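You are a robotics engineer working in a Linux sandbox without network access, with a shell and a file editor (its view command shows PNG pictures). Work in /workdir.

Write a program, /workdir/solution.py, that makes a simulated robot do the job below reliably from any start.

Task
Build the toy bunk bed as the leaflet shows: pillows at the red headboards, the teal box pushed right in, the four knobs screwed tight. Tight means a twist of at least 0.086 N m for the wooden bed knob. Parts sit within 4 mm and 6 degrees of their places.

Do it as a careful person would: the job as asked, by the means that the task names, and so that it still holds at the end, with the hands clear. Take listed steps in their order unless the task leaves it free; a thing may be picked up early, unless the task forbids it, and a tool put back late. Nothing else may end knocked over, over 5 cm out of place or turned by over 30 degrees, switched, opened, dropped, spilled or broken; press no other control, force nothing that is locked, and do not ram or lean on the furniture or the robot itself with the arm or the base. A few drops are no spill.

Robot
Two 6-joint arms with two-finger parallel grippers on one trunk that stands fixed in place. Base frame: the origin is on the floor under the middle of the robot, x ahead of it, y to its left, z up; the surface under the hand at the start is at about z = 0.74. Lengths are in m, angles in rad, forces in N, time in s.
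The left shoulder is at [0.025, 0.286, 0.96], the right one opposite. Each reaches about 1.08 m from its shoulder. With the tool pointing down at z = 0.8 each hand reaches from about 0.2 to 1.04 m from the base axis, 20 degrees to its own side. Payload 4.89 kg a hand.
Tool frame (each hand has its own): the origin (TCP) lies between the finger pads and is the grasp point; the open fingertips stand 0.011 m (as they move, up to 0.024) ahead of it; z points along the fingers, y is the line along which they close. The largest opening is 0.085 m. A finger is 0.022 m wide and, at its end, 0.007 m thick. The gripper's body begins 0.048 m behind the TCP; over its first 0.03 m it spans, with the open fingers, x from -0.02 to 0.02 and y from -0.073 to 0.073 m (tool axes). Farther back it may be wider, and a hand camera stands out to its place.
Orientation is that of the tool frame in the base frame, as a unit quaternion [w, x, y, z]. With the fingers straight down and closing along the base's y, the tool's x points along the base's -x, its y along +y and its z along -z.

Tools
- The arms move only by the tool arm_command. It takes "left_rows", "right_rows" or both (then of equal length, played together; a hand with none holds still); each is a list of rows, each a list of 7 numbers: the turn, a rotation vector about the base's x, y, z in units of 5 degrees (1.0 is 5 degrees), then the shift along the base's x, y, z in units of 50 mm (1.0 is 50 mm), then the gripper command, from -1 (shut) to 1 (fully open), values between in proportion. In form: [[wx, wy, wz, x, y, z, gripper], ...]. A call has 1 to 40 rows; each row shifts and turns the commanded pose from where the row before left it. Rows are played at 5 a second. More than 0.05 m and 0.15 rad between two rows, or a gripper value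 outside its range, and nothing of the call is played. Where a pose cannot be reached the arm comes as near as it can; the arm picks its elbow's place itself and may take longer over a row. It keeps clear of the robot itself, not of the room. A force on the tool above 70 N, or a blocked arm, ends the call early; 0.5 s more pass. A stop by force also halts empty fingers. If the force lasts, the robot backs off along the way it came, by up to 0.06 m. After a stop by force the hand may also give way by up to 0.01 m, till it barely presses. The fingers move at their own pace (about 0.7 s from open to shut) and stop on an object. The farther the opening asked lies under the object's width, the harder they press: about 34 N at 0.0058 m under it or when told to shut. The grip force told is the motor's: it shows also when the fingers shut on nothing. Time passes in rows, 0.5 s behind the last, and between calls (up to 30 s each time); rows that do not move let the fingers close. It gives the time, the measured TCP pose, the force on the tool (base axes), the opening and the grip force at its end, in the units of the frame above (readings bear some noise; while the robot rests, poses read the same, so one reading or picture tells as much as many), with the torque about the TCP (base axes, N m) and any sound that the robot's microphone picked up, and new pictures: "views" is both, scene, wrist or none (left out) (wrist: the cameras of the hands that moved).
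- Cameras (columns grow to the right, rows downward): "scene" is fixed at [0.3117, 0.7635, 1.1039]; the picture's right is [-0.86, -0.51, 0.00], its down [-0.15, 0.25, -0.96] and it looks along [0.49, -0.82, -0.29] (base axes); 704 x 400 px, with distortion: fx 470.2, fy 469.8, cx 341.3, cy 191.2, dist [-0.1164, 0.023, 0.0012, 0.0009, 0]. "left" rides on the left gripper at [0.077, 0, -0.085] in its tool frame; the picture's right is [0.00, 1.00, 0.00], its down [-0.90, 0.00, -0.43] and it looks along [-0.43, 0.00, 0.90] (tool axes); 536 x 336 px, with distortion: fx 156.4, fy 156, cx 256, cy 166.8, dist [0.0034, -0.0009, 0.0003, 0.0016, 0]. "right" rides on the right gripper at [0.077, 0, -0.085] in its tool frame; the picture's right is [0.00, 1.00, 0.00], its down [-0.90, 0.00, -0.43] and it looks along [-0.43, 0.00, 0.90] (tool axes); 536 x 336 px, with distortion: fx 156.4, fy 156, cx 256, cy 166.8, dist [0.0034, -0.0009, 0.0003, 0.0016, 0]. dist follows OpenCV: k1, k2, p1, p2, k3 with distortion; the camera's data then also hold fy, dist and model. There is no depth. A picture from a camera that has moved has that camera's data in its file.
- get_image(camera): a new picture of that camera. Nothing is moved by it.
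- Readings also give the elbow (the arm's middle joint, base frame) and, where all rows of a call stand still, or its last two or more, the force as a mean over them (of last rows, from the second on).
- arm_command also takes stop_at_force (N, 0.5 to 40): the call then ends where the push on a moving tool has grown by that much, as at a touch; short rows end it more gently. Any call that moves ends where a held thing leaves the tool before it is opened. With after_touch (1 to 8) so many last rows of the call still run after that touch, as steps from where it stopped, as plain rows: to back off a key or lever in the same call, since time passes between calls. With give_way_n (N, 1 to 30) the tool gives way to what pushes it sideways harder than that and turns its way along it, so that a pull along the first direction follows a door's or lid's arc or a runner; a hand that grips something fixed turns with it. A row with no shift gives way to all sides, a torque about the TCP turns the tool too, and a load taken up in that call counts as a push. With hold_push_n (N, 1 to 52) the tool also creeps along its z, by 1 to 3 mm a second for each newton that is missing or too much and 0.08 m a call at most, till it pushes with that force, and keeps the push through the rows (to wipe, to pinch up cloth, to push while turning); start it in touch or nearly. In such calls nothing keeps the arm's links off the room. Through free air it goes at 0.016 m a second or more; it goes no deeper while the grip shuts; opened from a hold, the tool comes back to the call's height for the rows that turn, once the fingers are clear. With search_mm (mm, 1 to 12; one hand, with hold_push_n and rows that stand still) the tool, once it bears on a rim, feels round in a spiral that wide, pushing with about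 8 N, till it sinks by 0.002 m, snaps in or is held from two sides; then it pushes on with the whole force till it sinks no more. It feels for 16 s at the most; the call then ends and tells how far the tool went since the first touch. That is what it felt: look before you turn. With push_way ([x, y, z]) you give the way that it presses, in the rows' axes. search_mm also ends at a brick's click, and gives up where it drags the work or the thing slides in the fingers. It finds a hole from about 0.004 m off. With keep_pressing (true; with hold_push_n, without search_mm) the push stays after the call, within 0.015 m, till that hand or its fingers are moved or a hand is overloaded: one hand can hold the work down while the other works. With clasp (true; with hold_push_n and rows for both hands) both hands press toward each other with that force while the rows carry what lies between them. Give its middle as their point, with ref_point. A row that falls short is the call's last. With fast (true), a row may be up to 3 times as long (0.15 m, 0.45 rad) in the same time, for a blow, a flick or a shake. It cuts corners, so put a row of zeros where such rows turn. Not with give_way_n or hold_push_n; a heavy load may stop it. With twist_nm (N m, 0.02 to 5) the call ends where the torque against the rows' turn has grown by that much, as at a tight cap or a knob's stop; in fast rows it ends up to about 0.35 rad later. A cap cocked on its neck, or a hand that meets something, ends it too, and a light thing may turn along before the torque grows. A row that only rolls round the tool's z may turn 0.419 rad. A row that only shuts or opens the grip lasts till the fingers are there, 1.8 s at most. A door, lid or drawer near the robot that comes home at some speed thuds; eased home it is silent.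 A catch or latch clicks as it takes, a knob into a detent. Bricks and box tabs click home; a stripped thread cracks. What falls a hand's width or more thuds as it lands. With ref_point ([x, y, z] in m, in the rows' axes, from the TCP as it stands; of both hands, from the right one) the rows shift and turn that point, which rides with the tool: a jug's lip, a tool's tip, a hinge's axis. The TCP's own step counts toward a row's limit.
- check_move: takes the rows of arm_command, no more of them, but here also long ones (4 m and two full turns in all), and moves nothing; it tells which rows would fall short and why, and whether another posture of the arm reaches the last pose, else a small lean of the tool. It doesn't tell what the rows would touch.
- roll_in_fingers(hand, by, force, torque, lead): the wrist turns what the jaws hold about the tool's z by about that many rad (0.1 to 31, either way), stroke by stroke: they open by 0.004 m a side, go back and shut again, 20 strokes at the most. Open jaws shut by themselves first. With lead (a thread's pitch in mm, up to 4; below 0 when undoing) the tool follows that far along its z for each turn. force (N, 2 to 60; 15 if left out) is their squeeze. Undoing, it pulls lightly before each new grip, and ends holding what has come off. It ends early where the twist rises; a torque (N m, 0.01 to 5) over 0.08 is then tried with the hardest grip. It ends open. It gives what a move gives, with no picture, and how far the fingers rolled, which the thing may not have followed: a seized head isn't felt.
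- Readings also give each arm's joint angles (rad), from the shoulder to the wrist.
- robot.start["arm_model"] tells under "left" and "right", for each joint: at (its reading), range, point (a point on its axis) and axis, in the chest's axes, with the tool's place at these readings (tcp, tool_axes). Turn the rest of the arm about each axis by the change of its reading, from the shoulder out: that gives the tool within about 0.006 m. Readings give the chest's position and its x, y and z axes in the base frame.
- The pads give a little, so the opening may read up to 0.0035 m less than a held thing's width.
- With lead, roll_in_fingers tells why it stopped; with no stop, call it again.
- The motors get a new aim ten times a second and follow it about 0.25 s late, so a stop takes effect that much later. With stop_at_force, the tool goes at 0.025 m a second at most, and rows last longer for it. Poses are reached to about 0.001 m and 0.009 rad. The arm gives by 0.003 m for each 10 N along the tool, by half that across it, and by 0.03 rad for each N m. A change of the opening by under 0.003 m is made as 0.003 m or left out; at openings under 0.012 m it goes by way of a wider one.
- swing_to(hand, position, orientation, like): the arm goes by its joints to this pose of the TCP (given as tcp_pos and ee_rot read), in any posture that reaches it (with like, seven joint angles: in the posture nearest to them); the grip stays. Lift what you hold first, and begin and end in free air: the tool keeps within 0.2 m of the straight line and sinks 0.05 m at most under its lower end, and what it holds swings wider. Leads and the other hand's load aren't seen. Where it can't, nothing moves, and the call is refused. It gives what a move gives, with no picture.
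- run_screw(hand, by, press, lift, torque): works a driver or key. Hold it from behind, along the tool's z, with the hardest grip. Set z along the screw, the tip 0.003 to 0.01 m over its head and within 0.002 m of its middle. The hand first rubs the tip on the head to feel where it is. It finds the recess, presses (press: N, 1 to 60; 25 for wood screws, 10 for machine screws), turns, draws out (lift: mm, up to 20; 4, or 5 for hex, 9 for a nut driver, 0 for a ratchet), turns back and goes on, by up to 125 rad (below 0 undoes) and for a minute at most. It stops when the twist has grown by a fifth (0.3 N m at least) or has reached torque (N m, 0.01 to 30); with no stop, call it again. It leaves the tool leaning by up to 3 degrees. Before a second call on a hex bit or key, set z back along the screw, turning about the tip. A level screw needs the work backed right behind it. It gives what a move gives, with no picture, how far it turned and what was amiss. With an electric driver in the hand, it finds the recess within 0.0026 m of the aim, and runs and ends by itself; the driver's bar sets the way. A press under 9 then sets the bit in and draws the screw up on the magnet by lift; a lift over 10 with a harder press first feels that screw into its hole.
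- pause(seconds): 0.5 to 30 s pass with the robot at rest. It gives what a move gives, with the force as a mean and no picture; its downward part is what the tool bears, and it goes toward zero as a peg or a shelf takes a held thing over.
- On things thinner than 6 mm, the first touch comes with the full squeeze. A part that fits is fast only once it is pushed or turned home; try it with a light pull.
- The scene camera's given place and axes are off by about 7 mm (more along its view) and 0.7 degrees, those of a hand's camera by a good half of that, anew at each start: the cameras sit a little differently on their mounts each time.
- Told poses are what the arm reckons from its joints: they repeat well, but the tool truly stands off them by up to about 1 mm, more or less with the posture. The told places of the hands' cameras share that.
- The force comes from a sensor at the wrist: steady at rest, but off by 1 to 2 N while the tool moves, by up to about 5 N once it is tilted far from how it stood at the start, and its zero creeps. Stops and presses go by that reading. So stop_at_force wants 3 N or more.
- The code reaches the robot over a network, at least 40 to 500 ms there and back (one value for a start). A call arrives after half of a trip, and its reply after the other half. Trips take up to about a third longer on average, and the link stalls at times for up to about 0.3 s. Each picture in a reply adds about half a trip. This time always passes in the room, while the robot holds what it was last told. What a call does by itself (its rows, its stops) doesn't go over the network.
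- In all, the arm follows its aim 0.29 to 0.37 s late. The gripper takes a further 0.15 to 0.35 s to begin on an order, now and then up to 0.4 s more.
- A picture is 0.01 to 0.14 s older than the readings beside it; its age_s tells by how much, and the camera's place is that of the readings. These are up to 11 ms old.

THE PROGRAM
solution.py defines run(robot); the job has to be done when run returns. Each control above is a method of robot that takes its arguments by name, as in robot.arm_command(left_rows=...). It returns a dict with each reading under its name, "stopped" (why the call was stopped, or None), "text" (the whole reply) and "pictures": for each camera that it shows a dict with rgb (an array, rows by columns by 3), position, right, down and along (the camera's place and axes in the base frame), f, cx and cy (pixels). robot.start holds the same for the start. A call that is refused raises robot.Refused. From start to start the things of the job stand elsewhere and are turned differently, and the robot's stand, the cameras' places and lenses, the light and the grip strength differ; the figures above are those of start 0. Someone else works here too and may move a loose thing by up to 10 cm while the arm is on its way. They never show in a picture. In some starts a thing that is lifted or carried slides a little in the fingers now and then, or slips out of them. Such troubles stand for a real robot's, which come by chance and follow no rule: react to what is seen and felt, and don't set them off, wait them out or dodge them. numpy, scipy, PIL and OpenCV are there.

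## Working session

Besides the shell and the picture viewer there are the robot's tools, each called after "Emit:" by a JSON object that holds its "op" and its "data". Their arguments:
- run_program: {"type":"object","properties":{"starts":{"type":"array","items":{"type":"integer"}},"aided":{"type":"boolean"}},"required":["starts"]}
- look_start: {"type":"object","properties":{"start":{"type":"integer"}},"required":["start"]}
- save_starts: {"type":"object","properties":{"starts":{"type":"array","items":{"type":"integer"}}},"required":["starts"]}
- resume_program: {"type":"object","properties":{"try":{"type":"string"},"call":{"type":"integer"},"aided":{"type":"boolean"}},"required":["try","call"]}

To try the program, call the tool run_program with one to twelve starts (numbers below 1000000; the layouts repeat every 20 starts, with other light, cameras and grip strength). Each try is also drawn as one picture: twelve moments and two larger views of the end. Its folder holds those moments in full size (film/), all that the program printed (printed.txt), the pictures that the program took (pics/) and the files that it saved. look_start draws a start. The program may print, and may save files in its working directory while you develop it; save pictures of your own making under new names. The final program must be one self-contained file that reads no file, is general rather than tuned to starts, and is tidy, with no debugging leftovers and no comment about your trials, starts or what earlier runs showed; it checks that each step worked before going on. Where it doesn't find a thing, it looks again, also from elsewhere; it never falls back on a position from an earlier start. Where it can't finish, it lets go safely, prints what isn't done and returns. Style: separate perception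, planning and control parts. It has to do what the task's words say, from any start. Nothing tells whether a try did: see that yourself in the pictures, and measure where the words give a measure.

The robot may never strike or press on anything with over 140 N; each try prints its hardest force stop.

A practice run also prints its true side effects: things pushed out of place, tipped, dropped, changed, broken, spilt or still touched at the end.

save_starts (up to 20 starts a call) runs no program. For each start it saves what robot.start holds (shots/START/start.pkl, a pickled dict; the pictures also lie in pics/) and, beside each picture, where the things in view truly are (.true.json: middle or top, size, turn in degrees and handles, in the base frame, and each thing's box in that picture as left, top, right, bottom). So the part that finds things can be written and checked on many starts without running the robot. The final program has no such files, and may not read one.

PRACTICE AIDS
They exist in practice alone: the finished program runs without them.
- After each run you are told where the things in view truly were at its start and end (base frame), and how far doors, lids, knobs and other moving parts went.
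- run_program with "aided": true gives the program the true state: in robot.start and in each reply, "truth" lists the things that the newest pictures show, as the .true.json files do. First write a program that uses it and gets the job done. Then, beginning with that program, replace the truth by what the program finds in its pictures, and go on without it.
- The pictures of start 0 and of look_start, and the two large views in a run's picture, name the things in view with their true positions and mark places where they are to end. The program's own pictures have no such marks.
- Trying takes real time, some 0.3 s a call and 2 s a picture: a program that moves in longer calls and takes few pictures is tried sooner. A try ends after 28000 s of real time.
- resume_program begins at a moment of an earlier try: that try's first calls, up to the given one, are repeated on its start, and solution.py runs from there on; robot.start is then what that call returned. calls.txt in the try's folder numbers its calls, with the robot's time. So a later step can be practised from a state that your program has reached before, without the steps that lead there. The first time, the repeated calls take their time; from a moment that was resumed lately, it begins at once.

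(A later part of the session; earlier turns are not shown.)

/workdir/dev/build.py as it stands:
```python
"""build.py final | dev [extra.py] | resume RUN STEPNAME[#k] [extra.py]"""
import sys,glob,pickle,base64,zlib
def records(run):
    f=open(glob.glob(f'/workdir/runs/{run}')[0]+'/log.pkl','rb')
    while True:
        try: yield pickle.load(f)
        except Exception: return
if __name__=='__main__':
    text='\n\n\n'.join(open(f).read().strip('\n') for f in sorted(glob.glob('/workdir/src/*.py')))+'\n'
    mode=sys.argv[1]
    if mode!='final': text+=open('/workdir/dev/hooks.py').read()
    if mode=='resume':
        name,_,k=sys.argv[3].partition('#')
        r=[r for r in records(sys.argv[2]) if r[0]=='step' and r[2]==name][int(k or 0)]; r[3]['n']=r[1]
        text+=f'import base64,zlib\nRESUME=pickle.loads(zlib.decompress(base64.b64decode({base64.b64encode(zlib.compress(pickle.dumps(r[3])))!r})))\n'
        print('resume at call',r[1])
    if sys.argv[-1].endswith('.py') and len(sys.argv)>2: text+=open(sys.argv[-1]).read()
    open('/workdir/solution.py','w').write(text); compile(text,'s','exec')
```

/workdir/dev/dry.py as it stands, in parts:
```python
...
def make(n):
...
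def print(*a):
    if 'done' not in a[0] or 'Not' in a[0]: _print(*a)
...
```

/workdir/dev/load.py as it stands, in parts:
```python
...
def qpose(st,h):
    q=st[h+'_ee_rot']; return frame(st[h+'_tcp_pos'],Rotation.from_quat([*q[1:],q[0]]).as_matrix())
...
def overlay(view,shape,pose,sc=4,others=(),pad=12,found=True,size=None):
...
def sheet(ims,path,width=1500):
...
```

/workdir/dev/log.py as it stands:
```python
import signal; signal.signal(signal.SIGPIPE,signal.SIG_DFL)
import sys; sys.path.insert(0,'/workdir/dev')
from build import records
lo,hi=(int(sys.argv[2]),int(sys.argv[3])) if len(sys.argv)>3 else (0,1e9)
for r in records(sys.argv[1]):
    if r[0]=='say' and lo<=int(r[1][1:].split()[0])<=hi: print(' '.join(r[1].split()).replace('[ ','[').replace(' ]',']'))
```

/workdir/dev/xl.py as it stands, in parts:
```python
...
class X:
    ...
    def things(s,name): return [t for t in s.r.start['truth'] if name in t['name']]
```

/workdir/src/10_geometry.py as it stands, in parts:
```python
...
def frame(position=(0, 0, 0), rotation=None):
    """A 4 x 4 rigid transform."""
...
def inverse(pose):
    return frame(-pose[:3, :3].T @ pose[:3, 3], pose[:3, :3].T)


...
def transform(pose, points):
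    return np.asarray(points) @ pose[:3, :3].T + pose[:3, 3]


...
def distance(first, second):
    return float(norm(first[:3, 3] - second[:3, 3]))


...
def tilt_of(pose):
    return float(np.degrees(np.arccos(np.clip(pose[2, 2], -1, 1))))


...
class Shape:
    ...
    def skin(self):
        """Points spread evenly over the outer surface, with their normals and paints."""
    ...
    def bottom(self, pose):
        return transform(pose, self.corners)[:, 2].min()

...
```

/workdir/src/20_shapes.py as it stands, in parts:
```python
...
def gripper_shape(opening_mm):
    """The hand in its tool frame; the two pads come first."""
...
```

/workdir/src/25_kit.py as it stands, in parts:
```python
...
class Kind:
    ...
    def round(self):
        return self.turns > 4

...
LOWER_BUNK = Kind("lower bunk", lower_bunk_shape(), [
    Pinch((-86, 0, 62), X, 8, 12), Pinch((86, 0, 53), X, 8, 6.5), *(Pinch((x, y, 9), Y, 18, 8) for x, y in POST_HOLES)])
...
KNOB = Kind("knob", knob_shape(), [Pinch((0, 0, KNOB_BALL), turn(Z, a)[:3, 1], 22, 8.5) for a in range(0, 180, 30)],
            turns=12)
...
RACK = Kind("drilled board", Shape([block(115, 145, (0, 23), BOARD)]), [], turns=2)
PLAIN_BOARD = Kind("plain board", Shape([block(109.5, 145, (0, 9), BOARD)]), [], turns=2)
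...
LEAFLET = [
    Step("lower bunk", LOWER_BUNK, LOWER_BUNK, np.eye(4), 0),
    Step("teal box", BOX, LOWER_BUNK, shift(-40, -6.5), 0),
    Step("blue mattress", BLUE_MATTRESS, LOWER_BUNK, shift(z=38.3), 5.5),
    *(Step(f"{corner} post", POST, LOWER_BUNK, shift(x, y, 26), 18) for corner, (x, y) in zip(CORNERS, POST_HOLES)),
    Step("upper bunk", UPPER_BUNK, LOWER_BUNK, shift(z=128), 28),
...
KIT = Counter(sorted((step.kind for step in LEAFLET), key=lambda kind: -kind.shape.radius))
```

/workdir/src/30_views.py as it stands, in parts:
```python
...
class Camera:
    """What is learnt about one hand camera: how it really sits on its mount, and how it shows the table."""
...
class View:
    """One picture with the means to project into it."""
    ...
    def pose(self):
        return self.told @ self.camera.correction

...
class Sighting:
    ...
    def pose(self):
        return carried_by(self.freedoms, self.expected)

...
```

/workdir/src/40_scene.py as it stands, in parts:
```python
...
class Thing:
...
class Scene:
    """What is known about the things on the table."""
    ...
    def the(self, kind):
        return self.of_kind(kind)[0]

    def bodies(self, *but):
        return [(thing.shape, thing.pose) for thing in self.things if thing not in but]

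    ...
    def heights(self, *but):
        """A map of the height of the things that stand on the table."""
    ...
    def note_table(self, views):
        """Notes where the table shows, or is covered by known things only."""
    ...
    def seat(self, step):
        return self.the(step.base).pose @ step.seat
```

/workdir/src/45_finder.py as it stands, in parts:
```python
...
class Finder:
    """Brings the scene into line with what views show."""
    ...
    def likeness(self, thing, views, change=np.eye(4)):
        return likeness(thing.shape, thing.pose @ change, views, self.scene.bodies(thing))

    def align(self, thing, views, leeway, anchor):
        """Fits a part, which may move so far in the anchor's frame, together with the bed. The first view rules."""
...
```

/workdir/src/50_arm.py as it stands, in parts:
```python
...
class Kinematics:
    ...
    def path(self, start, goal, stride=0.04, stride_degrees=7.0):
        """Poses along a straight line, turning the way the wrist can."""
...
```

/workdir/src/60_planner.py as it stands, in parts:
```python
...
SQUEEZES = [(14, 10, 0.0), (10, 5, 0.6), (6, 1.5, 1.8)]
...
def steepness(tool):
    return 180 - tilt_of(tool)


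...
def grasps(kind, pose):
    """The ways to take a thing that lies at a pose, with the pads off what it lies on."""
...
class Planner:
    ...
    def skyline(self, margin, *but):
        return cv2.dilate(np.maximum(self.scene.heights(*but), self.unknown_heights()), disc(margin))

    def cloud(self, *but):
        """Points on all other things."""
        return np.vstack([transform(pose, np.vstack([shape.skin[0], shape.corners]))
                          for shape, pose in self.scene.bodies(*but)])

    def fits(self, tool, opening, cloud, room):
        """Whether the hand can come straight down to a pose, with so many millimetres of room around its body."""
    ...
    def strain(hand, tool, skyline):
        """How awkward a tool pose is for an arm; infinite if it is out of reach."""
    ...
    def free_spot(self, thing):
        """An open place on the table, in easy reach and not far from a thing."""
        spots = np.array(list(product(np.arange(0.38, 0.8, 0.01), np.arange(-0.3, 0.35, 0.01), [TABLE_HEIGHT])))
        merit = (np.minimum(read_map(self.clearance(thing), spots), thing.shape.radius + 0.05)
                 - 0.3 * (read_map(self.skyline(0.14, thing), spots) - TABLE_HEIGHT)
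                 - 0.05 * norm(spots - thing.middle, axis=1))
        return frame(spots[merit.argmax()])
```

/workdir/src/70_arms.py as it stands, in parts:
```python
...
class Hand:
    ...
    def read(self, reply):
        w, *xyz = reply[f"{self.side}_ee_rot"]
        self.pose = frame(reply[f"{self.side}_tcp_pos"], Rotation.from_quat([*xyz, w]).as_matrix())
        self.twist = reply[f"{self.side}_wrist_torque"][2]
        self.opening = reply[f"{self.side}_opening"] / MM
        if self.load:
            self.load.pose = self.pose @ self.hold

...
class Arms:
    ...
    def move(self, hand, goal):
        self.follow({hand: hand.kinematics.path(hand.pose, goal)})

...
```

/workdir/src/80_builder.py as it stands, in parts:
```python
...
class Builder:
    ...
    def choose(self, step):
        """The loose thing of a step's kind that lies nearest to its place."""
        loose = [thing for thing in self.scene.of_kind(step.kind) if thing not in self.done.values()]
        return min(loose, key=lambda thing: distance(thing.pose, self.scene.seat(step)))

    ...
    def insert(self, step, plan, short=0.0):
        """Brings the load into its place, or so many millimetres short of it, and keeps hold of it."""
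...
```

```bash
cd /workdir && cat dev/t4.py; cat > dev/replay.py <<'E'
exec(open('/workdir/dev/load.py').read()); sys.path.insert(0,'/workdir/dev')
from build import records
from PIL import Image
KINDS={k.name:k for k in [*KIT,RACK,PLAIN_BOARD]}
class Log:
    def __init__(s,run):
        s.run=run; s.dir=glob.glob(f'/workdir/runs/{run}')[0]; s.R=list(records(run))
        s.pics={r[1]:r for r in s.R if r[0]=='pic'}; s.fits=[r for r in s.R if r[0]=='fit']; s.steps=[r for r in s.R if r[0]=='step']
        s.calls={r[1]:r for r in s.R if r[0]=='call'}
        s.files=dict(zip(sorted(s.pics),[f for f in sorted(glob.glob(s.dir+'/pics/*.png'),key=lambda f:int(os.path.basename(f).split('_')[0])) if int(os.path.basename(f).split('_')[0])>0][-len(s.pics):]))
    def scene(s,state,n):
        sc=Scene(); sc.things+=[Thing(KINDS[k],p) for k,p,_ in state]
        for t,(_,_,b) in zip(sc.things,state): t.base=None if b is None else sc.things[b]
        st=[r for r in s.steps if r[1]<=n] or s.steps; sc.table_votes+=st[-1][3]['votes']; sc.note_table([]); return sc
    def fit(s,r):
        _,n,name,i,vs,state,p0,corr,hands=r; sc=s.scene(state,n); cams={'left':Camera(),'right':Camera()}
        for c,x in zip(cams.values(),corr): c.correction=x
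        views=[]
        for k in vs:
            _,_,side,p,truth=s.pics[k]; st=s.calls[max(c for c in s.calls if c<k)][3] if min(s.calls)<k else None
            bl=[(gripper_shape(round(np.clip(st[h+'_opening']*1000,0,85))),qpose(st,h)) for h in cams] if st else []
            v=View({**p,'rgb':np.array(Image.open(s.files[k]).convert('RGB'))},cams[side],bl); v.truth=truth or []; v.name=f'{k}{side[0]}'; views.append(v)
        f=Finder(sc); f.calibrated=True; t=sc.things[i]; t.after=t.pose; sc.move(t,p0)
        return f,t,views,hands
    def find(s,n,name=None,kind=None):
        return [r for r in s.fits if r[1]==n and name in (None,r[2]) and kind in (None,r[5][r[3]][0])][-1]
E
cat > /tmp/a.py <<'E'
exec(open('/workdir/dev/replay.py').read())
ims=[]
for run in ['020_start31','020_start30','020_start33']:
  L=Log(run)
  for r in L.fits:
    if r[2]=='follow_load' and r[5][r[3]][0]=='knob':
        f,t,views,hands=L.fit(r); hp=min((h[1] for h in hands),key=lambda P:distance(P,t.pose)); grip=hp@frame(0.0158*Z)
        tr=min((x for v in views for x in v.truth if 'knob' in x['name']),key=lambda x:norm(x['centre']-t.middle))
        p0=t.pose; out=[]
        for lee in [((3,.3,3),(.4,4,.4)),((3,.3,3),(4,4,.4)),((3,.5,3),(8,8,.4))]:
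            t.pose=p0; f.align(t,views,lee,grip); f.align(t,views,lee,grip); out.append(f"{tilt_of(t.pose):.1f} ({f.likeness(t,views):.2f})")
        print(run[-2:],r[1],tr['tilt'],out)
        if run[-2:]=='31' and r[1]>430: ims+=[overlay(v,t.shape,t.pose,others=f.scene.bodies(t),size=(240,300)) for v in views]
sheet(ims,'/workdir/v/a.png')
E
OMP_NUM_THREADS=1 python3 /tmp/a.py
```

```text
exec(open('/workdir/dev/load.py').read()); sys.path.insert(0,'/workdir/dev')
from build import records
R={run:[r for r in records(run) if r[0]=='call'] for run in sys.argv[1:]}
print([k for k in R[sys.argv[1]][20][3] if 'right' in k])
for al in(1,0.8,0.6,0.4,0.2):
  E=[]
  for run in R:
    C={}
    for _,n,k,st in R[run]:
      for h in('left','right'):
        if h+'_rows' not in k: continue
        M=qpose(st,h); rows=np.array(k[h+'_rows'])
        if h not in C or st['stopped'] or 'reach' in st['text']: C[h]=M; continue
        for w in rows: C[h]=frame(C[h][:3,3]+w[3:6]*0.05,(spin(np.radians(w[:3]*5))@C[h])[:3,:3])
        e=np.r_[(M-C[h])[:3,3],rotvec_between(C[h],M)]
        if 'stop_at_force' in k: E.append(e)
        if abs(rows[:,:6]).sum()>0.02 or al==1: C[h]=frame(C[h][:3,3]+al*e[:3],(spin(al*e[3:])@C[h])[:3,:3])
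  print(al,np.std(E,0)*[1000,1000,1000,57,57,57])
31 237 2 ['0.9 (0.60)', '2.5 (0.64)', '2.6 (0.64)']
31 240 2 ['0.8 (0.60)', '2.2 (0.67)', '2.3 (0.66)']
31 244 0 ['0.5 (0.63)', '0.5 (0.62)', '0.8 (0.63)']
31 342 1 ['1.0 (0.70)', '1.1 (0.70)', '1.1 (0.70)']
31 345 0 ['0.2 (0.73)', '0.1 (0.73)', '0.2 (0.74)']
31 349 0 ['1.3 (0.73)', '1.3 (0.73)', '1.3 (0.74)']
31 437 7 ['4.8 (0.45)', '7.2 (0.57)', '7.5 (0.59)']
31 440 8 ['1.1 (0.41)', '7.2 (0.56)', '7.5 (0.56)']
31 445 9 ['0.2 (0.41)', '7.7 (0.59)', '7.8 (0.59)']
30 279 1 ['0.9 (0.65)', '0.9 (0.65)', '0.9 (0.65)']
30 282 2 ['1.2 (0.62)', '1.1 (0.62)', '1.2 (0.62)']
30 286 1 ['0.8 (0.64)', '0.5 (0.62)', '0.3 (0.62)']
30 365 0 ['1.6 (0.65)', '1.6 (0.65)', '1.8 (0.65)']
30 368 1 ['0.1 (0.67)', '0.3 (0.67)', '0.4 (0.67)']
30 372 0 ['2.9 (0.67)', '3.0 (0.66)', '3.8 (0.66)']
30 462 1 ['1.2 (0.51)', '1.8 (0.51)', '1.6 (0.51)']
30 465 2 ['0.5 (0.51)', '0.8 (0.51)', '0.8 (0.51)']
30 469 1 ['0.7 (0.45)', '0.6 (0.46)', '0.6 (0.46)']
30 555 0 ['0.2 (0.61)', '0.2 (0.60)', '0.2 (0.60)']
30 558 0 ['0.3 (0.60)', '0.1 (0.60)', '0.1 (0.60)']
30 562 0 ['0.9 (0.61)', '0.9 (0.60)', '0.6 (0.59)']
33 234 0 ['0.4 (0.62)', '1.4 (0.61)', '0.8 (0.63)']
33 237 0 ['0.8 (0.66)', '1.0 (0.65)', '1.0 (0.66)']
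33 241 0 ['1.0 (0.63)', '1.1 (0.64)', '1.1 (0.65)']
33 342 1 ['0.4 (0.55)', '0.6 (0.55)', '0.5 (0.55)']
33 345 1 ['0.6 (0.56)', '0.6 (0.56)', '0.5 (0.57)']
33 349 1 ['2.7 (0.61)', '2.4 (0.61)', '2.4 (0.61)']
33 424 1 ['0.7 (0.55)', '2.2 (0.53)', '2.1 (0.55)']
33 427 0 ['0.2 (0.57)', '1.3 (0.57)', '0.6 (0.57)']
33 431 0 ['2.0 (0.54)', '1.9 (0.54)', '2.1 (0.53)']
33 519 2 ['0.9 (0.46)', '2.2 (0.48)', '2.2 (0.48)']
33 522 2 ['0.5 (0.54)', '1.9 (0.56)', '2.0 (0.55)']
33 526 0 ['2.2 (0.54)', '3.4 (0.56)', '4.5 (0.55)']
```

View /workdir/v/a.png

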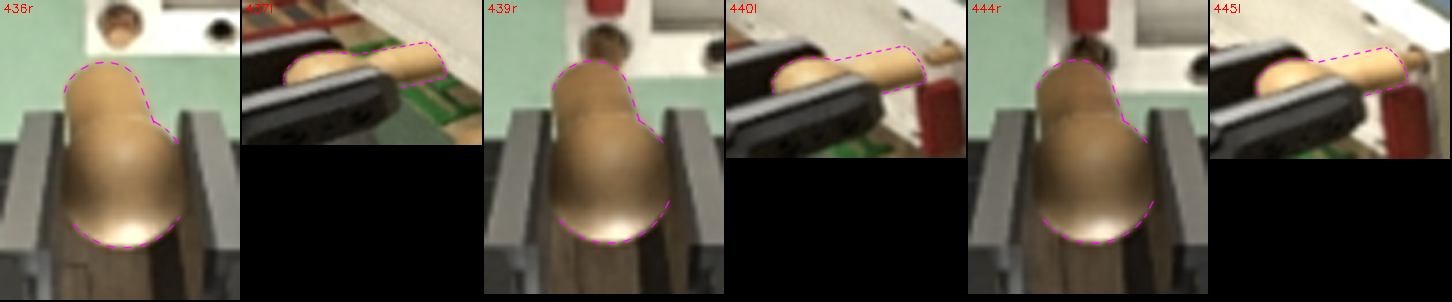

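```bash
cd /workdir && grep -l roll_in_fingers runs/*/calls.txt; for f in $(grep -l roll_in_fingers runs/*/calls.txt); do grep -A1 roll_in $f | cut -c1-160 | head -14; grep -i -E "roll" $(dirname $f)/printed.txt | cut -c1-330 | head -8; done
```

```text
runs/012_start9/calls.txt
runs/013_start9/calls.txt
runs/014_start9/calls.txt
runs/015_start9/calls.txt
runs/016_start9/calls.txt
runs/017_start9/calls.txt
runs/018_start9/calls.txt
260 543.7 s roll_in_fingers
261 543.9 s get_image
    > fingers rolled: 15.359 | strokes: 6
rolled 543.7 [443.6 216.4 932.1] [-106.8   -0.2    0.8] F [1.0, 0.9, 0.7] T [-0.11, 0.15, -0.01] o 0.0315 0.0
260 543.7 s roll_in_fingers
261 543.9 s get_image
260 543.7 s roll_in_fingers
261 543.9 s get_image
260 543.7 s roll_in_fingers
261 543.9 s get_image
260 543.7 s roll_in_fingers
261 543.9 s get_image
260 543.7 s roll_in_fingers
261 543.9 s get_image
260 543.7 s roll_in_fingers
261 543.9 s get_image
```

```bash
cd /workdir && cat > /tmp/b.py <<'E'
exec(open('/workdir/dev/replay.py').read())
for run in ['020_start30','020_start32','020_start33']:
    L=Log(run); T=np.array([[r[3]['clock'],r[3]['right_wrist_torque'][2],r[3]['right_opening'],np.degrees(r[3]['right_joint angles'][-1]),r[3]['left_wrist_torque'][2]] for r in L.calls.values()])
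    k=(T[:,2]>0.03)&(T[:,2]<0.033); X_=T[k]
    print(run,' '.join(f"{a:.0f}:{np.mean(X_[(X_[:,0]>a)&(X_[:,0]<a+150),1]):.3f}" for a in range(450,int(X_[-1,0])-50,150)), 'sd',np.diff(X_[:,1]).std()/1.41)
    print('  left',' '.join(f"{np.mean(T[(T[:,0]>a)&(T[:,0]<a+30),4]):.3f}" for a in range(480,900,30)))
r=L.calls[max(k for k in L.calls if k<300)][3]; print([k for k in r if 'right' in k], r['right_wrist_torque'])
E
OMP_NUM_THREADS=1 python3 /tmp/b.py 2>&1 | grep -v Warn
```

```text
020_start30 450:0.007 600:0.000 750:0.006 900:0.013 1050:0.003 1200:0.010 sd 0.012235635624513274
  left 0.001 -0.006 -0.025 -0.019 -0.027 -0.020 -0.017 -0.024 -0.020 -0.024 -0.027 -0.019 -0.023 -0.028
020_start32 450:0.028 600:0.034 750:0.044 900:0.040 1050:0.042 1200:0.051 1350:0.061 1500:0.059 1650:0.067 1800:0.067 sd 0.01110055308231994
  left -0.027 -0.031 -0.029 -0.022 -0.025 -0.028 -0.030 -0.026 -0.020 -0.011 -0.010 -0.008 -0.007 -0.009
020_start33 450:-0.003 600:0.003 750:-0.008 900:-0.002 1050:-0.006 sd 0.01620128903855304
  left 0.003 -0.004 -0.001 -0.001 -0.030 -0.002 -0.001 0.002 0.006 0.005 -0.006 -0.029 -0.033 -0.039
['right_tcp_pos', 'right_ee_rot', 'right_force', 'right_wrist_torque', 'right_opening', 'right_grasp_force', 'right_joint angles', 'right_elbow', "right joints allow a turn about the tool's z of"] [0.02, 0.28, 0.0]
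```

```bash
cd /workdir && sed -n 255,262p runs/012_start9/calls.txt; grep -n -B3 -A3 roll_in runs/012_start9/solution.py | cut -c1-200 | tail -20; tail -8 runs/012_start9/printed.txt | cut -c1-250
```

```text
255 479.8 s arm_command
256 480.9 s arm_command
257 481.9 s arm_command
258 483.3 s arm_command
259 483.5 s get_image
260 543.7 s roll_in_fingers
261 543.9 s get_image
2-def run(robot):
3-    L,R=hands(robot)
4-    tr=lambda v,*n:[(t['centre'],t['yaw'],t['tilt']) for t in v.truth if any(k in t['name'] for k in n)]
5:    t=time.time(); R.call('roll_in_fingers',hand='right',by=31,torque=0.11,lead=2); R.show('rolled'); print(time.time()-t, R.v('joint angles'))
6-    v=L.pic('kroll'); print(tr(v,'knob','upper','lower'))
7-    print([t for t in v.truth if 'knob' in t['name']][0])
    > fingers rolled: 15.359 | strokes: 6
rolled 543.7 [443.6 216.4 932.1] [-106.8   -0.2    0.8] F [1.0, 0.9, 0.7] T [-0.11, 0.15, -0.01] o 0.0315 0.0
81.17802262306213 [0.852, 0.654, 0.0, 1.236, 1.892, 1.585, 2.717]
[([0.469, 0.129, 0.779], -91.0, 0), ([0.477, 0.13, 0.885], -91.0, 0), ([0.444, 0.215, 0.909], -26.0, 0), ([0.522, -0.09, 0.782], -96.0, 0)]
{'name': 'wooden bed knob', 'centre': [0.444, 0.215, 0.909], 'size': [0.022, 0.022, 0.039], 'yaw': -26.0, 'tilt': 0, 'foot_top_z': [0.89, 0.929]}
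```

```bash
cd /workdir && cat >> dev/replay.py <<'E'
class FakeRobot:
    class Refused(Exception): pass
def builder_at(L,name,k=0):
    r=[r for r in L.steps if r[2]==name][k]; R=r[3]; rob=FakeRobot(); rob.start=R['start']; b=Builder(rob); sc=L.scene(R['things'],r[1])
    b.scene.things+=sc.things; b.scene.table_votes,b.scene.unknown=sc.table_votes,sc.unknown; b.finder.calibrated=True
    for h,c in zip(b.arms.hands,R['cams']): h.camera.correction,h.camera.table_colour,h.asked_opening,h.home=c
    b.done={next(s for s in LEAFLET if s.name==n):b.scene.things[i] for n,i in R['done']}
    return b,next(s for s in LEAFLET if s.name==name)
E
cat > /tmp/a.py <<'E'
exec(open('/workdir/dev/replay.py').read())
L=Log('020_start31'); b,step=builder_at(L,'front head knob',1); t=b.choose(step); P=b.planner
print(t.pose, t.middle, t.shape.bottom(t.pose), b.scene.the(LOWER_BUNK).pose[:3,3], P.free_spot(t)[:3,3])
G=list(grasps(KNOB,t.pose)); sky=P.skyline(0.05,t); others,own=P.cloud(t),transform(t.pose,t.shape.skin[0])
for g in G:
    T=t.pose@g.tool; print(round(steepness(T)),T[:3,2],T[:3,1],[round(P.strain(h,T,sky),1) for h in b.arms.hands],P.fits(T,32,own,1),[P.fits(T,22+s,others,r) for s,r,_ in SQUEEZES], transform(T,gripper_shape(32).points)[:,2].min().round(4))
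E
OMP_NUM_THREADS=1 python3 /tmp/a.py; ls runs/020_start31/film
```

```text
[[-0.054 -0.876  0.479  0.433]
 [ 0.167  0.465  0.869  0.023]
 [-0.984  0.127  0.121  0.746]
 [ 0.     0.     0.     1.   ]] [0.442 0.04  0.749] 0.7383724279220317 [0.563 0.03  0.74 ] [0.54 0.27 0.74]
52 [ 0.3    0.733 -0.61 ] [-0.876  0.465  0.127] [inf, inf] False [False, False, False] 0.74
38 [ 0.192  0.58  -0.792] [-0.876  0.465  0.127] [inf, inf] False [False, False, False] 0.7401
23 [ 0.071  0.387 -0.919] [-0.876  0.465  0.127] [inf, inf] False [False, False, False] 0.7402
10 [-0.054  0.167 -0.984] [-0.876  0.465  0.127] [np.float64(0.5), np.float64(0.3)] False [False, False, False] 0.7402
11 [-0.177 -0.063 -0.982] [-0.876  0.465  0.127] [np.float64(0.5), np.float64(0.4)] False [False, False, False] 0.7402
24 [-0.287 -0.29  -0.913] [-0.876  0.465  0.127] [inf, inf] False [False, False, False] 0.7402
39 [-0.377 -0.497 -0.782] [-0.876  0.465  0.127] [inf, inf] False [False, False, False] 0.7401
53 [-0.442 -0.669 -0.597] [-0.876  0.465  0.127] [np.float64(4.1), np.float64(4.3)] False [False, False, False] 0.7399
53 [-0.442 -0.669 -0.597] [ 0.876 -0.465 -0.127] [np.float64(4.4), np.float64(5.0)] False [False, False, False] 0.7399
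39 [-0.377 -0.497 -0.782] [ 0.876 -0.465 -0.127] [inf, inf] False [False, False, False] 0.7401
24 [-0.287 -0.29  -0.913] [ 0.876 -0.465 -0.127] [inf, inf] False [False, False, False] 0.7402
11 [-0.177 -0.063 -0.982] [ 0.876 -0.465 -0.127] [np.float64(0.5), np.float64(1.0)] False [False, False, False] 0.7402
10 [-0.054  0.167 -0.984] [ 0.876 -0.465 -0.127] [np.float64(0.5), np.float64(0.8)] False [False, False, False] 0.7402
23 [ 0.071  0.387 -0.919] [ 0.876 -0.465 -0.127] [inf, inf] False [False, False, False] 0.7402
38 [ 0.192  0.58  -0.792] [ 0.876 -0.465 -0.127] [inf, inf] False [False, False, False] 0.7401
52 [ 0.3    0.733 -0.61 ] [ 0.876 -0.465 -0.127] [inf, inf] False [False, False, False] 0.74
62 [-0.004  0.882 -0.472] [-0.732  0.319  0.603] [np.float64(5.9), inf] False [False, False, False] 0.7365
52 [-0.181  0.761 -0.622] [-0.732  0.319  0.603] [np.float64(4.3), np.float64(3.5)] False [False, False, False] 0.7376
43 [-0.345  0.589 -0.731] [-0.732  0.319  0.603] [inf, inf] False [False, False, False] 0.7377
38 [-0.485  0.377 -0.789] [-0.732  0.319  0.603] [inf, inf] False [False, False, False] 0.7377
38 [-0.593  0.139 -0.793] [-0.732  0.319  0.603] [inf, inf] False [False, False, False] 0.7377
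42 [-0.66  -0.108 -0.744] [-0.732  0.319  0.603] [inf, inf] False [False, False, False] 0.7377
50 [-0.682 -0.348 -0.643] [-0.732  0.319  0.603] [inf, inf] False [False, False, False] 0.7376
60 [-0.657 -0.564 -0.499] [-0.732  0.319  0.603] [inf, inf] False [False, False, False] 0.7375
60 [-0.657 -0.564 -0.499] [ 0.732 -0.319 -0.603] [inf, inf] False [False, False, False] 0.7375
50 [-0.682 -0.348 -0.643] [ 0.732 -0.319 -0.603] [inf, inf] False [False, False, False] 0.7376
42 [-0.66  -0.108 -0.744] [ 0.732 -0.319 -0.603] [inf, inf] False [False, False, False] 0.7377
38 [-0.593  0.139 -0.793] [ 0.732 -0.319 -0.603] [inf, inf] False [False, False, False] 0.7377
38 [-0.485  0.377 -0.789] [ 0.732 -0.319 -0.603] [inf, inf] False [False, False, False] 0.7377
43 [-0.345  0.589 -0.731] [ 0.732 -0.319 -0.603] [inf, inf] False [False, False, False] 0.7377
52 [-0.181  0.761 -0.622] [ 0.732 -0.319 -0.603] [np.float64(4.2), np.float64(4.1)] False [False, False, False] 0.7376
62 [-0.004  0.882 -0.472] [ 0.732 -0.319 -0.603] [np.float64(5.7), inf] False [False, False, False] 0.7375
59 [ 0.179 -0.84  -0.512] [ 0.485 -0.377  0.789] [inf, inf] False [False, False, False] 0.7366
54 [ 0.394 -0.711 -0.582] [ 0.485 -0.377  0.789] [inf, inf] False [False, False, False] 0.7366
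52 [ 0.583 -0.533 -0.613] [ 0.485 -0.377  0.789] [inf, inf] False [False, False, False] 0.7366
53 [ 0.732 -0.319 -0.603] [ 0.485 -0.377  0.789] [inf, inf] False [False, False, False] 0.7366
57 [ 0.831 -0.083 -0.551] [ 0.485 -0.377  0.789] [inf, inf] False [False, False, False] 0.7366
57 [ 0.831 -0.083 -0.551] [-0.485  0.377 -0.789] [inf, inf] False [False, False, False] 0.7366
53 [ 0.732 -0.319 -0.603] [-0.485  0.377 -0.789] [inf, inf] False [False, False, False] 0.7366
52 [ 0.583 -0.533 -0.613] [-0.485  0.377 -0.789] [inf, inf] False [False, False, False] 0.7366
54 [ 0.394 -0.711 -0.582] [-0.485  0.377 -0.789] [inf, inf] False [False, False, False] 0.7366
59 [ 0.179 -0.84  -0.512] [-0.485  0.377 -0.789] [inf, inf] False [False, False, False] 0.7366
56 [-0.219 -0.797 -0.563] [ 0.786 -0.486  0.382] [np.float64(4.7), np.float64(5.5)] False [False, False, False] 0.7386
43 [-0.062 -0.677 -0.734] [ 0.786 -0.486  0.382] [inf, inf] False [False, False, False] 0.7388
31 [ 0.099 -0.511 -0.854] [ 0.786 -0.486  0.382] [inf, inf] False [False, False, False] 0.7388
24 [ 0.254 -0.31  -0.916] [ 0.786 -0.486  0.382] [inf, inf] False [False, False, False] 0.7389
24 [ 0.391 -0.088 -0.916] [ 0.786 -0.486  0.382] [inf, inf] False [False, False, False] 0.7389
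31 [ 0.502  0.14  -0.854] [ 0.786 -0.486  0.382] [inf, inf] False [False, False, False] 0.7388
43 [ 0.578  0.359 -0.733] [ 0.786 -0.486  0.382] [inf, inf] False [False, False, False] 0.7388
56 [ 0.615  0.553 -0.562] [ 0.786 -0.486  0.382] [inf, inf] False [False, False, False] 0.7386
56 [ 0.615  0.553 -0.562] [-0.786  0.486 -0.382] [inf, inf] False [False, False, False] 0.7386
43 [ 0.578  0.359 -0.733] [-0.786  0.486 -0.382] [inf, inf] False [False, False, False] 0.7388
31 [ 0.502  0.14  -0.854] [-0.786  0.486 -0.382] [inf, inf] False [False, False, False] 0.7388
24 [ 0.391 -0.088 -0.916] [-0.786  0.486 -0.382] [inf, inf] False [False, False, False] 0.7389
24 [ 0.254 -0.31  -0.916] [-0.786  0.486 -0.382] [inf, inf] False [False, False, False] 0.7389
31 [ 0.099 -0.511 -0.854] [-0.786  0.486 -0.382] [inf, np.float64(1.9)] False [False, False, False] 0.7388
43 [-0.062 -0.677 -0.734] [-0.786  0.486 -0.382] [inf, np.float64(3.2)] False [False, False, False] 0.7388
56 [-0.219 -0.797 -0.563] [-0.786  0.486 -0.382] [np.float64(4.3), np.float64(4.8)] False [False, False, False] 0.7386
00_0s.png
01_62s.png
02_83s.png
03_127s.png
04_184s.png
05_237s.png
06_338s.png
07_427s.png
08_590s.png
09_815s.png
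10_908s.png
11_1027s.png
```

```bash
cd /workdir && python3 dev/log.py 020_start31 451 570 | grep -E "knob|STEP|TROUBLE" | grep -v "strayed" | cut -c1-170; cat > /tmp/a.py <<'E'
exec(open('/workdir/dev/dry.py').read().split("if __name__")[0])
ims=[]
for n in range(20,30):
    b=make(n); u=b.scene.unknown; h=b.scene.heights()
    im=np.zeros(u.shape+(3,),np.uint8); im[u==0]=(90,150,90); im[u>0]=(np.clip(u[u>0]*2.5/0.24,0,1)[:,None]*np.array([0,0,200])+40).astype(np.uint8); im[h>0.741]=(np.clip((h[h>0.741]-0.74)*1500+120,0,255)[:,None]*np.ones(3)).astype(np.uint8)
    ims.append(np.ascontiguousarray(im.transpose(1,0,2)[::-1,::-1]))
sheet(ims,'/workdir/v/a.png',1500)
E
OMP_NUM_THREADS=1 python3 /tmp/a.py; python3 - <<'E'
import json,glob,collections
c=collections.Counter()
for f in glob.glob('/workdir/shots/*/pics/*scene*.true.json'):
    d=json.load(open(f)); d=d if isinstance(d,list) else d.get('things',d)
    c.update({t['name'] for t in d})
print(c)
E
```

```text
[451 810s] TROUBLE the knob isn't on its dowel
[468 838s] locate knob True like 0.57 moved [1.2 0.3] tilt 0.3 err [-0.6 0.2 0.4] yaw 11.0 truetilt 0 0.0s
[468 838s] locate knob True like 0.39 moved [202.4 83.1] tilt 83.0 err [-0.7 0.6 -1.4] yaw 6.0 truetilt 84 2.1s
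[468 838s] STEP front head knob
[468 838s] TROUBLE no hand can take the knob as it lies
[484 866s] locate knob True like 0.62 moved [0.6 0.] tilt 0.3 err [-1. -0.2 0.4] yaw 11.1 truetilt 0 0.1s
[484 866s] locate knob True like 0.36 moved [0.9 0.9] tilt 83.1 err [0. -0. -1.3] yaw 6.8 truetilt 84 2.1s
[484 866s] STEP front head knob
[484 866s] TROUBLE no hand can take the knob as it lies
[500 895s] locate knob True like 0.62 moved [0.2 0.1] tilt 0.4 err [-0.8 -0.1 0.5] yaw 11.1 truetilt 0 0.0s
[500 895s] locate knob True like 0.36 moved [0.2 0.4] tilt 83.1 err [-0.1 0.2 -1.3] yaw 7.4 truetilt 84 2.6s
[500 895s] STEP front head knob
[500 895s] TROUBLE no hand can take the knob as it lies
[516 926s] locate knob True like 0.63 moved [0.3 0.1] tilt 0.4 err [-1.1 -0.1 0.5] yaw 11.1 truetilt 0 0.0s
[516 926s] locate knob True like 0.40 moved [0.3 0.5] tilt 83.2 err [-0.2 -0.1 -1.2] yaw 8.1 truetilt 84 2.4s
[516 926s] STEP front head knob
[516 926s] TROUBLE no hand can take the knob as it lies
[532 954s] locate knob True like 0.58 moved [0.3 0.1] tilt 0.4 err [-1.3 -0.3 0.5] yaw 11.2 truetilt 0 0.0s
[532 954s] locate knob True like 0.37 moved [0.2 0.5] tilt 83.3 err [-0.1 -0.1 -1.1] yaw 7.7 truetilt 84 2.4s
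[532 954s] STEP front head knob
[532 954s] PICK knob right at [33.4 -2.4 9.6 29.3] to [44.7 -9.3 3.4 -27.2] tool [-18.4 0.3 28.3] open 28
[536 974s] locate knob True like 0.59 moved [0.8 0.] tilt 83.3 err [-0.9 -0. -1.1] yaw 7.8 truetilt 84 0.0s
[538 978s] locate knob True like 0.57 moved [0.6 0.8] tilt 83.9 err [-0.8 0.6 -1.1] yaw 11.1 truetilt 84 0.3s
[543 987s] TROUBLE the right hand fell short
[564 1020s] locate knob True like 0.56 moved [1. 0.2] tilt 0.6 err [-0.4 -0.1 0.5] yaw 11.1 truetilt 0 1.2s
[564 1020s] locate knob True like 0.34 moved [104.9 175.6] tilt 84.3 err [0.2 0.2 -1.7] yaw -5.0 truetilt 84 2.1s
Counter({'blue toy mattress': 20, 'short guard rail': 20, 'wooden bed knob': 20, 'toy bed post': 20, 'upper toy bunk': 20, 'toy ladder': 20, 'lower toy bunk': 20, 'long guard rail': 20, 'toy bed box': 20, 'yellow toy mattress': 20})
```

View /workdir/v/a.png

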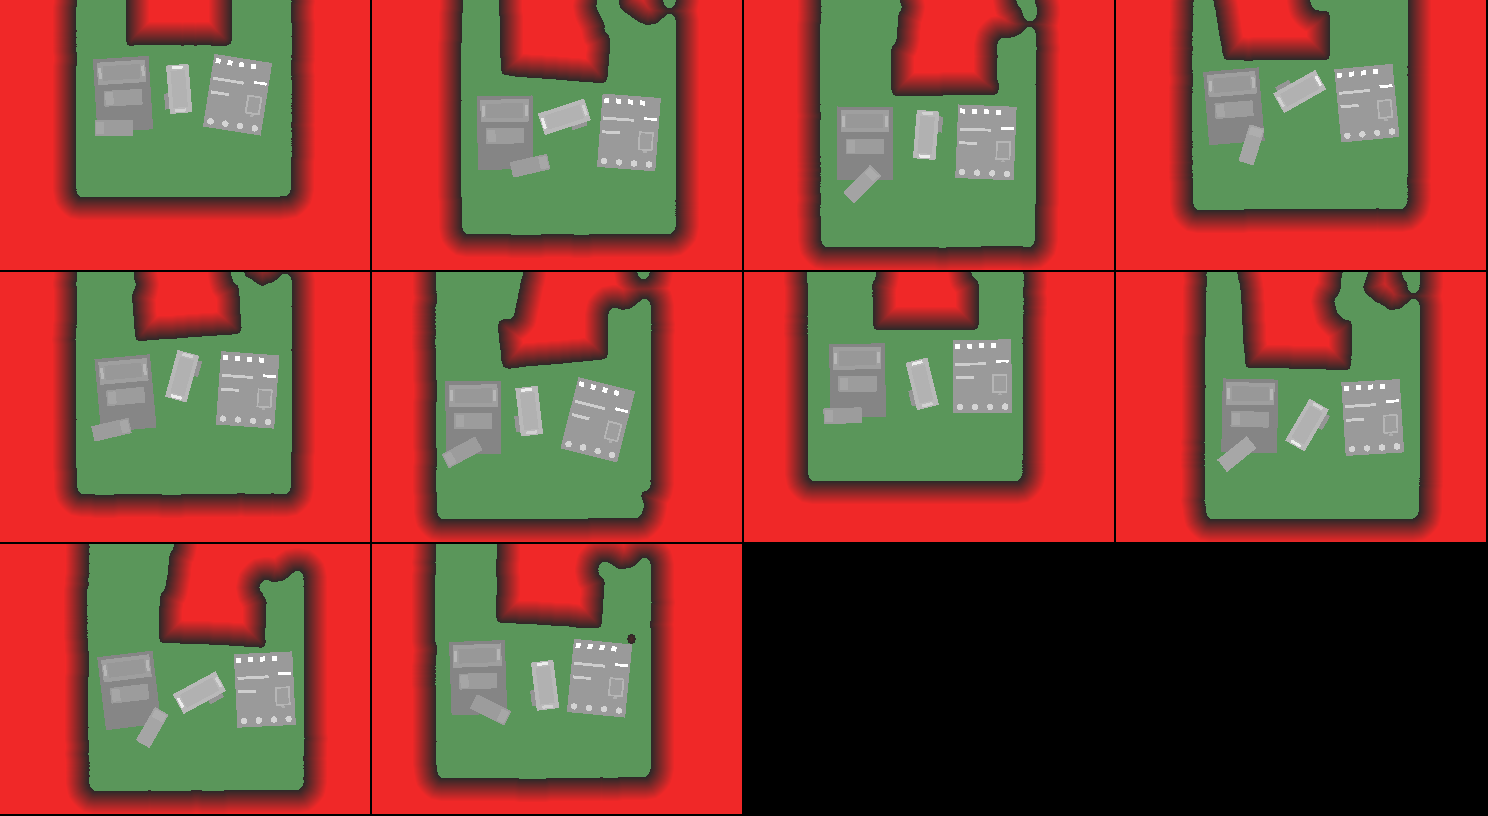

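```bash
cd /workdir && python3 dev/log.py 020_start30 | awk '/STEP front head post/{f=1} /STEP front foot post/{exit} f{print}' | grep -v "locate lower" | cut -c1-150 | tail -24; cat > /tmp/a.py <<'E'
exec(open('/workdir/dev/replay.py').read())
np.set_printoptions(precision=1)
for run in ['020_start30','020_start31','020_start32','020_start33']:
  L=Log(run); out=[]
  for a,b_ in zip(L.steps,L.steps[1:]+[(0,1e9)]):
    rs=[r for r in L.fits if a[1]<r[1]<b_[1] and r[2]=='follow_load']; step=next(s for s in LEAFLET if s.name==a[2])
    if rs and step.depth:
        r=rs[-1]; sc=L.scene(r[5],r[1]); out.append(f"{a[2].split()[-1][:4]}{((inverse(sc.seat(step))@sc.things[r[3]].pose)[:3,3]*1000)}".replace('[ ','[').replace('  ',' '))
  print(run[-2:],*out)
E
OMP_NUM_THREADS=1 python3 /tmp/a.py
```

```text
[184 400s] locate post True like 0.74 moved [1. 0.6] tilt 0.5 err [0.9 1.7 0.1] yaw -0.4 truetilt 0 0.0s
[185 402s] > r 2 5 [774.9 -165.5 850.8] F [-1.1 -0.4 0.5] T 0.02 o 29.6
[186 404s] > r 1 [775. -165.5 850.9] F [-1.2 -0.2 0.5] T 0.01 o 16.0
[187 405s] > r 1 [774.9 -165.5 850.9] F [-0.6 -0.2 0.9] T 0.01 o 16.0
[188 407s] > r 8 20 [775. -165.3 883.4] F [-0.5 -0.2 -0.8] T -0.02 o 16.0
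[189 412s] > r 19 [379.5 116.7 919.9] F [-1.2 0.1 0.6] T 0.02 o 16.0
[191 412s] follow_load post True like 0.58 moved [0.7 1.2] tilt 1.4 err [-0.4 0.8 -0.6] yaw -0.4 truetilt 1 0.1s
[192 415s] > r 6 5 [379.3 116.2 896.9] F [-0.7 -0.7 0.6] T 0.0 o 16.0
[194 415s] follow_load post True like 0.58 moved [0.6 1.8] tilt 1.9 err [-0.3 -0.1 -1.1] yaw -0.4 truetilt 1 0.1s
[195 418s] > r 2 5 [379.6 116.1 893.7] F [-1.1 -0.9 0.2] T 0.01 o 16.0
[196 419s] > r 9 4 [379.5 116. 889.6] F [-1. -0.4 1.4] T 0.0 o 16.0 stopped in row 4 (right hand): FORCE
[197 421s] > r 7 8 [379.7 115.6 889.6] F [-1. -0.5 0.4] T -0.01 o 16.0 stopped in row 3 (right hand): FORCE
[198 422s] > r 7 12 [379.8 115.7 889.6] F [-0.9 -0.5 0.6] T -0.01 o 16.0 stopped in row 4 (right hand): FORCE
[200 422s] follow_load post True like 0.59 moved [0.4 1.6] tilt 1.7 err [-0. 1.1 -1.] yaw -0.5 truetilt 3 0.1s
[201 425s] > r 5 20 [379.9 115.9 905.2] F [-0.6 -0.3 -0.6] T -0.01 o 16.0
[203 425s] follow_load post True like 0.59 moved [0.4 0.2] tilt 2.0 err [0.1 1.6 -0.3] yaw -0.5 truetilt 3 0.1s
[204 428s] > r 3 5 [379.4 117. 897.2] F [-0.4 -0.5 0.3] T 0.01 o 16.0
[206 428s] follow_load post True like 0.60 moved [0.2 0.1] tilt 0.4 err [-0.2 1.4 -0.4] yaw -0.5 truetilt 1 0.1s
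[207 430s] > r 2 5 [379.6 116.1 893.2] F [-0.6 -0.8 0.2] T 0.02 o 16.0
[208 433s] > r 9 4 [379.7 116.4 871.9] F [-1.1 -0.8 1.5] T 0.0 o 16.0
[210 433s] follow_load post True like 0.62 moved [0.2 0.2] tilt 0.0 err [-0.3 1.9 -0.8] yaw -0.5 truetilt 0 0.1s
[211 436s] > r 1 [379.6 116.4 871.9] F [-0.8 -0.4 1.] T 0.01 o 23.6
[212 439s] > r 11 10 [379.2 116.1 916.5] F [-0.2 0.2 0.2] T 0.0 o 23.6
[214 439s] align post None like 0.67 moved [0.8 0.3] tilt 0.3 err [-0.5 0.8 -0.] yaw -0.5 truetilt 0 0.1s
30 matt[-0.1 -0.8 1. ] post[0.5 0.3 -0.5] post[0.4 -0.6 -0.6] post[-0.7 0.2 -1. ] post[0.1 -1. -0.8] bunk[0.2 -0.7 0.7] knob[0.4 -0.2 7. ] knob[0.7 0.4 7.2] knob[-0.6 -0.7 7.3] knob[0.6 -0.1 7.5] matt[0.7 -0.7 0.7] rail[0.5 -0. -0.2] rail[0.3 0.4 -0.5] ladd[0.6 0.4 -0.6]
31 matt[1.3 -0. -0.1] post[-0.4 -0.  1.1] post[-0.2 0. -0.1] post[-0.1 -1. -0.8] post[0.1 -0.2 -0. ] bunk[0.2 1.4 0.4] knob[0.1 0.7 7.2] knob[-0.3 0.8 6.7] knob[0.1 0.7 10.3]
32 matt[0.1 -0.2 0.4] post[0.3 -0.2 0.2] post[0.6 0.3 -0.7] post[0.1 0.2 -0.6] post[0.1 -1.6 -0.8] bunk[-0.3 -0.  0.5] knob[0.1 1.3 7.5] knob[-0.1 -0.2 7.2] knob[-0.3 1.  7.7] knob[0.1 0.6 7.3] matt[0.7 0.1 0.2] rail[0.5 0.2 -0.4] rail[-0.1 0.2 -0.2] ladd[-1.6 -0.6 0.4]
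33 matt[0.1 0. 0.5] post[0.6 0.3 -0.1] post[0.3 0. -0.7] post[-0.2 -0.5 0.2] post[0.1 0. -0.6] bunk[-0.3 0.9 1.1] knob[-0.3 -0.6 7.4] knob[0.8 0. 6.9] knob[-0.4 1.  7.4] knob[0.1 0.9 7.3] matt[0.1 0.1 0.6] rail[-0.2 -0.1 -0.6] rail[-0.5 0.2 0.3] ladd[-0.1 0. -0.5]
```

```bash
cd /workdir && cat > /tmp/a.py <<'E'
exec(open('/workdir/dev/replay.py').read())
for run in ['020_start30','020_start31','020_start32','020_start33']:
  L=Log(run); C=list(L.calls.values()); n=0; bad=[]; F=[]
  for a,b in zip(C,C[1:]):
    for h in('left','right'):
      if len(a[2].get(h+'_rows',[]))==1==len(b[2].get(h+'_rows',[])) and a[2][h+'_rows'][0][6]==b[2][h+'_rows'][0][6] and not any(b[2][h+'_rows'][0][:6]):
        n+=1; F.append(a[3][h+'_grasp_force'])
        if abs(a[3][h+'_opening']-b[3][h+'_opening'])>0.0006: bad.append((a[1],a[3][h+'_opening'],b[3][h+'_opening'],a[3][h+'_grasp_force']))
  print(run,n,bad,min(F),max(F))
L=Log('020_start30')
for r in L.calls.values():
    if 'left the tool' in r[3]['text']: print(r[1],r[3]['stopped'],{k:len(v) for k,v in r[2].items()},r[3]['left_opening'],r[3]['left_grasp_force'],r[3]['left_tcp_pos'],r[3]['text'].split('\n')[-2:])
E
OMP_NUM_THREADS=1 python3 /tmp/a.py;  python3 dev/log.py 020_start30 76 104 | cut -c1-190 | grep -E " > |mattress"
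```

```text
020_start30 45 [] 37.1 38.4
020_start31 26 [] 23.7 25.4
020_start32 43 [] 42.0 43.5
020_start33 44 [] 34.3 35.3
84 stopped in row 35 (left hand): the held thing left the tool; the commanded pose is now the measured one {'left_rows': 35} 0.0384 2.2 [0.413, 0.0288, 0.8427] ['chest axes: [[1.0, 0.0, 0.0], [0.0, 1.0, 0.0], [0.0, 0.0, 1.0]]', 'stopped in row 35 (left hand): the held thing left the tool; the commanded pose is now the measured one']
[76 171s] > l 1 [489.9 293.9 845.5] F [-0.3 0.6 0.] T -0.01 o 73.6
[77 171s] locate blue mattress True like 0.79 moved [1.2 1.3] tilt 4.7 err [-0.1 -1.3 -0.9] yaw 0.4 truetilt 6 0.0s
[78 176s] > l 16 5 [491.1 295. 775.3] F [-0.1 -0.1 0.3] T -0.01 o 73.6
[79 176s] locate blue mattress True like 0.78 moved [0.8 1.] tilt 5.7 err [-0.6 -1.1 -0.3] yaw 0.3 truetilt 6 0.0s
[80 178s] > l 2 5 [491.1 293.5 775.3] F [-0.2 0.4 0.2] T 0.0 o 73.6
[81 180s] > l 1 [491. 293.5 775.6] F [-0.3 0.2 0.2] T -0.01 o 59.2
[82 181s] > l 1 [491. 293.5 775.6] F [-0.3 0.3 0.4] T 0.0 o 59.2
[83 183s] > l 5 20 [491.2 293.6 790.] F [0. 0.3 -0.2] T -0.02 o 59.2
[84 191s] > l 35 [413. 28.8 842.7] F [0. 0.1 0.5] T 0.01 o 38.4 stopped in row 35 (left hand): the held thing left the tool
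[85 192s] > l 1 [413. 28.9 842.7] F [0. -0.1 0.5] T 0.01 o 0.0
[86 194s] > l 1 [412.9 28.9 842.7] F [0. 0.1 0.5] T 0.01 o 14.8
[87 196s] > l 7 [412.6 29.1 1020.5] F [0. 0.2 -0.2] T -0.02 o 14.8
[88 198s] > r 4 [298.1 -215.1 1029.5] F [-1.4 -0.8 -0.2] T -0.04 o 14.8
[89 199s] > l 2 [412.6 28.9 1020.8] F [0.2 0.1 0.] T -0.02 o 14.8
[90 201s] > r 2 [298.3 -215.1 1029.5] F [-1.8 -1. 0.] T -0.05 o 14.8
[91 206s] > r 23 [350.8 -170.8 1020.5] F [-1.1 -1.4 0.1] T 0.06 o 14.8
[94 212s] > r 19 [449.8 -171.4 1020.6] F [-0.7 -0.6 -0.1] T 0.0 o 14.8
[97 217s] > r 17 [510. -171.5 1020.8] F [-0.3 -0.1 -0.6] T -0.02 o 14.8
[100 222s] > r 18 [450.9 -150.7 1020.6] F [-1. -1. -0.1] T -0.01 o 14.8
[102 222s] locate yellow mattress True like 0.59 moved [0.3 1.] tilt 1.1 err [-1.1 -1.1 -0.2] yaw -0.4 truetilt 0 0.1s
[102 222s] locate blue mattress True like 0.39 moved [40.4 5.4] tilt 4.7 err [-4. -1.3 -1.1] yaw -3.2 truetilt 5 7.5s
[102 222s] STEP blue mattress
[102 222s] PICK blue mattress left at [-34.5 -3.9 2.6 -58.8] to [-33.2 -0. 0. -57.3] tool [0. -0. 28.3] open 73
[103 242s] > r 21 [298.8 -216.6 959.7] F [-1.7 -0.2 0.] T -0.05 o 14.8
[104 250s] > l 34 [411.8 29.1 878.4] F [0.2 0.2 0.3] T 0.0 o 14.8
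```

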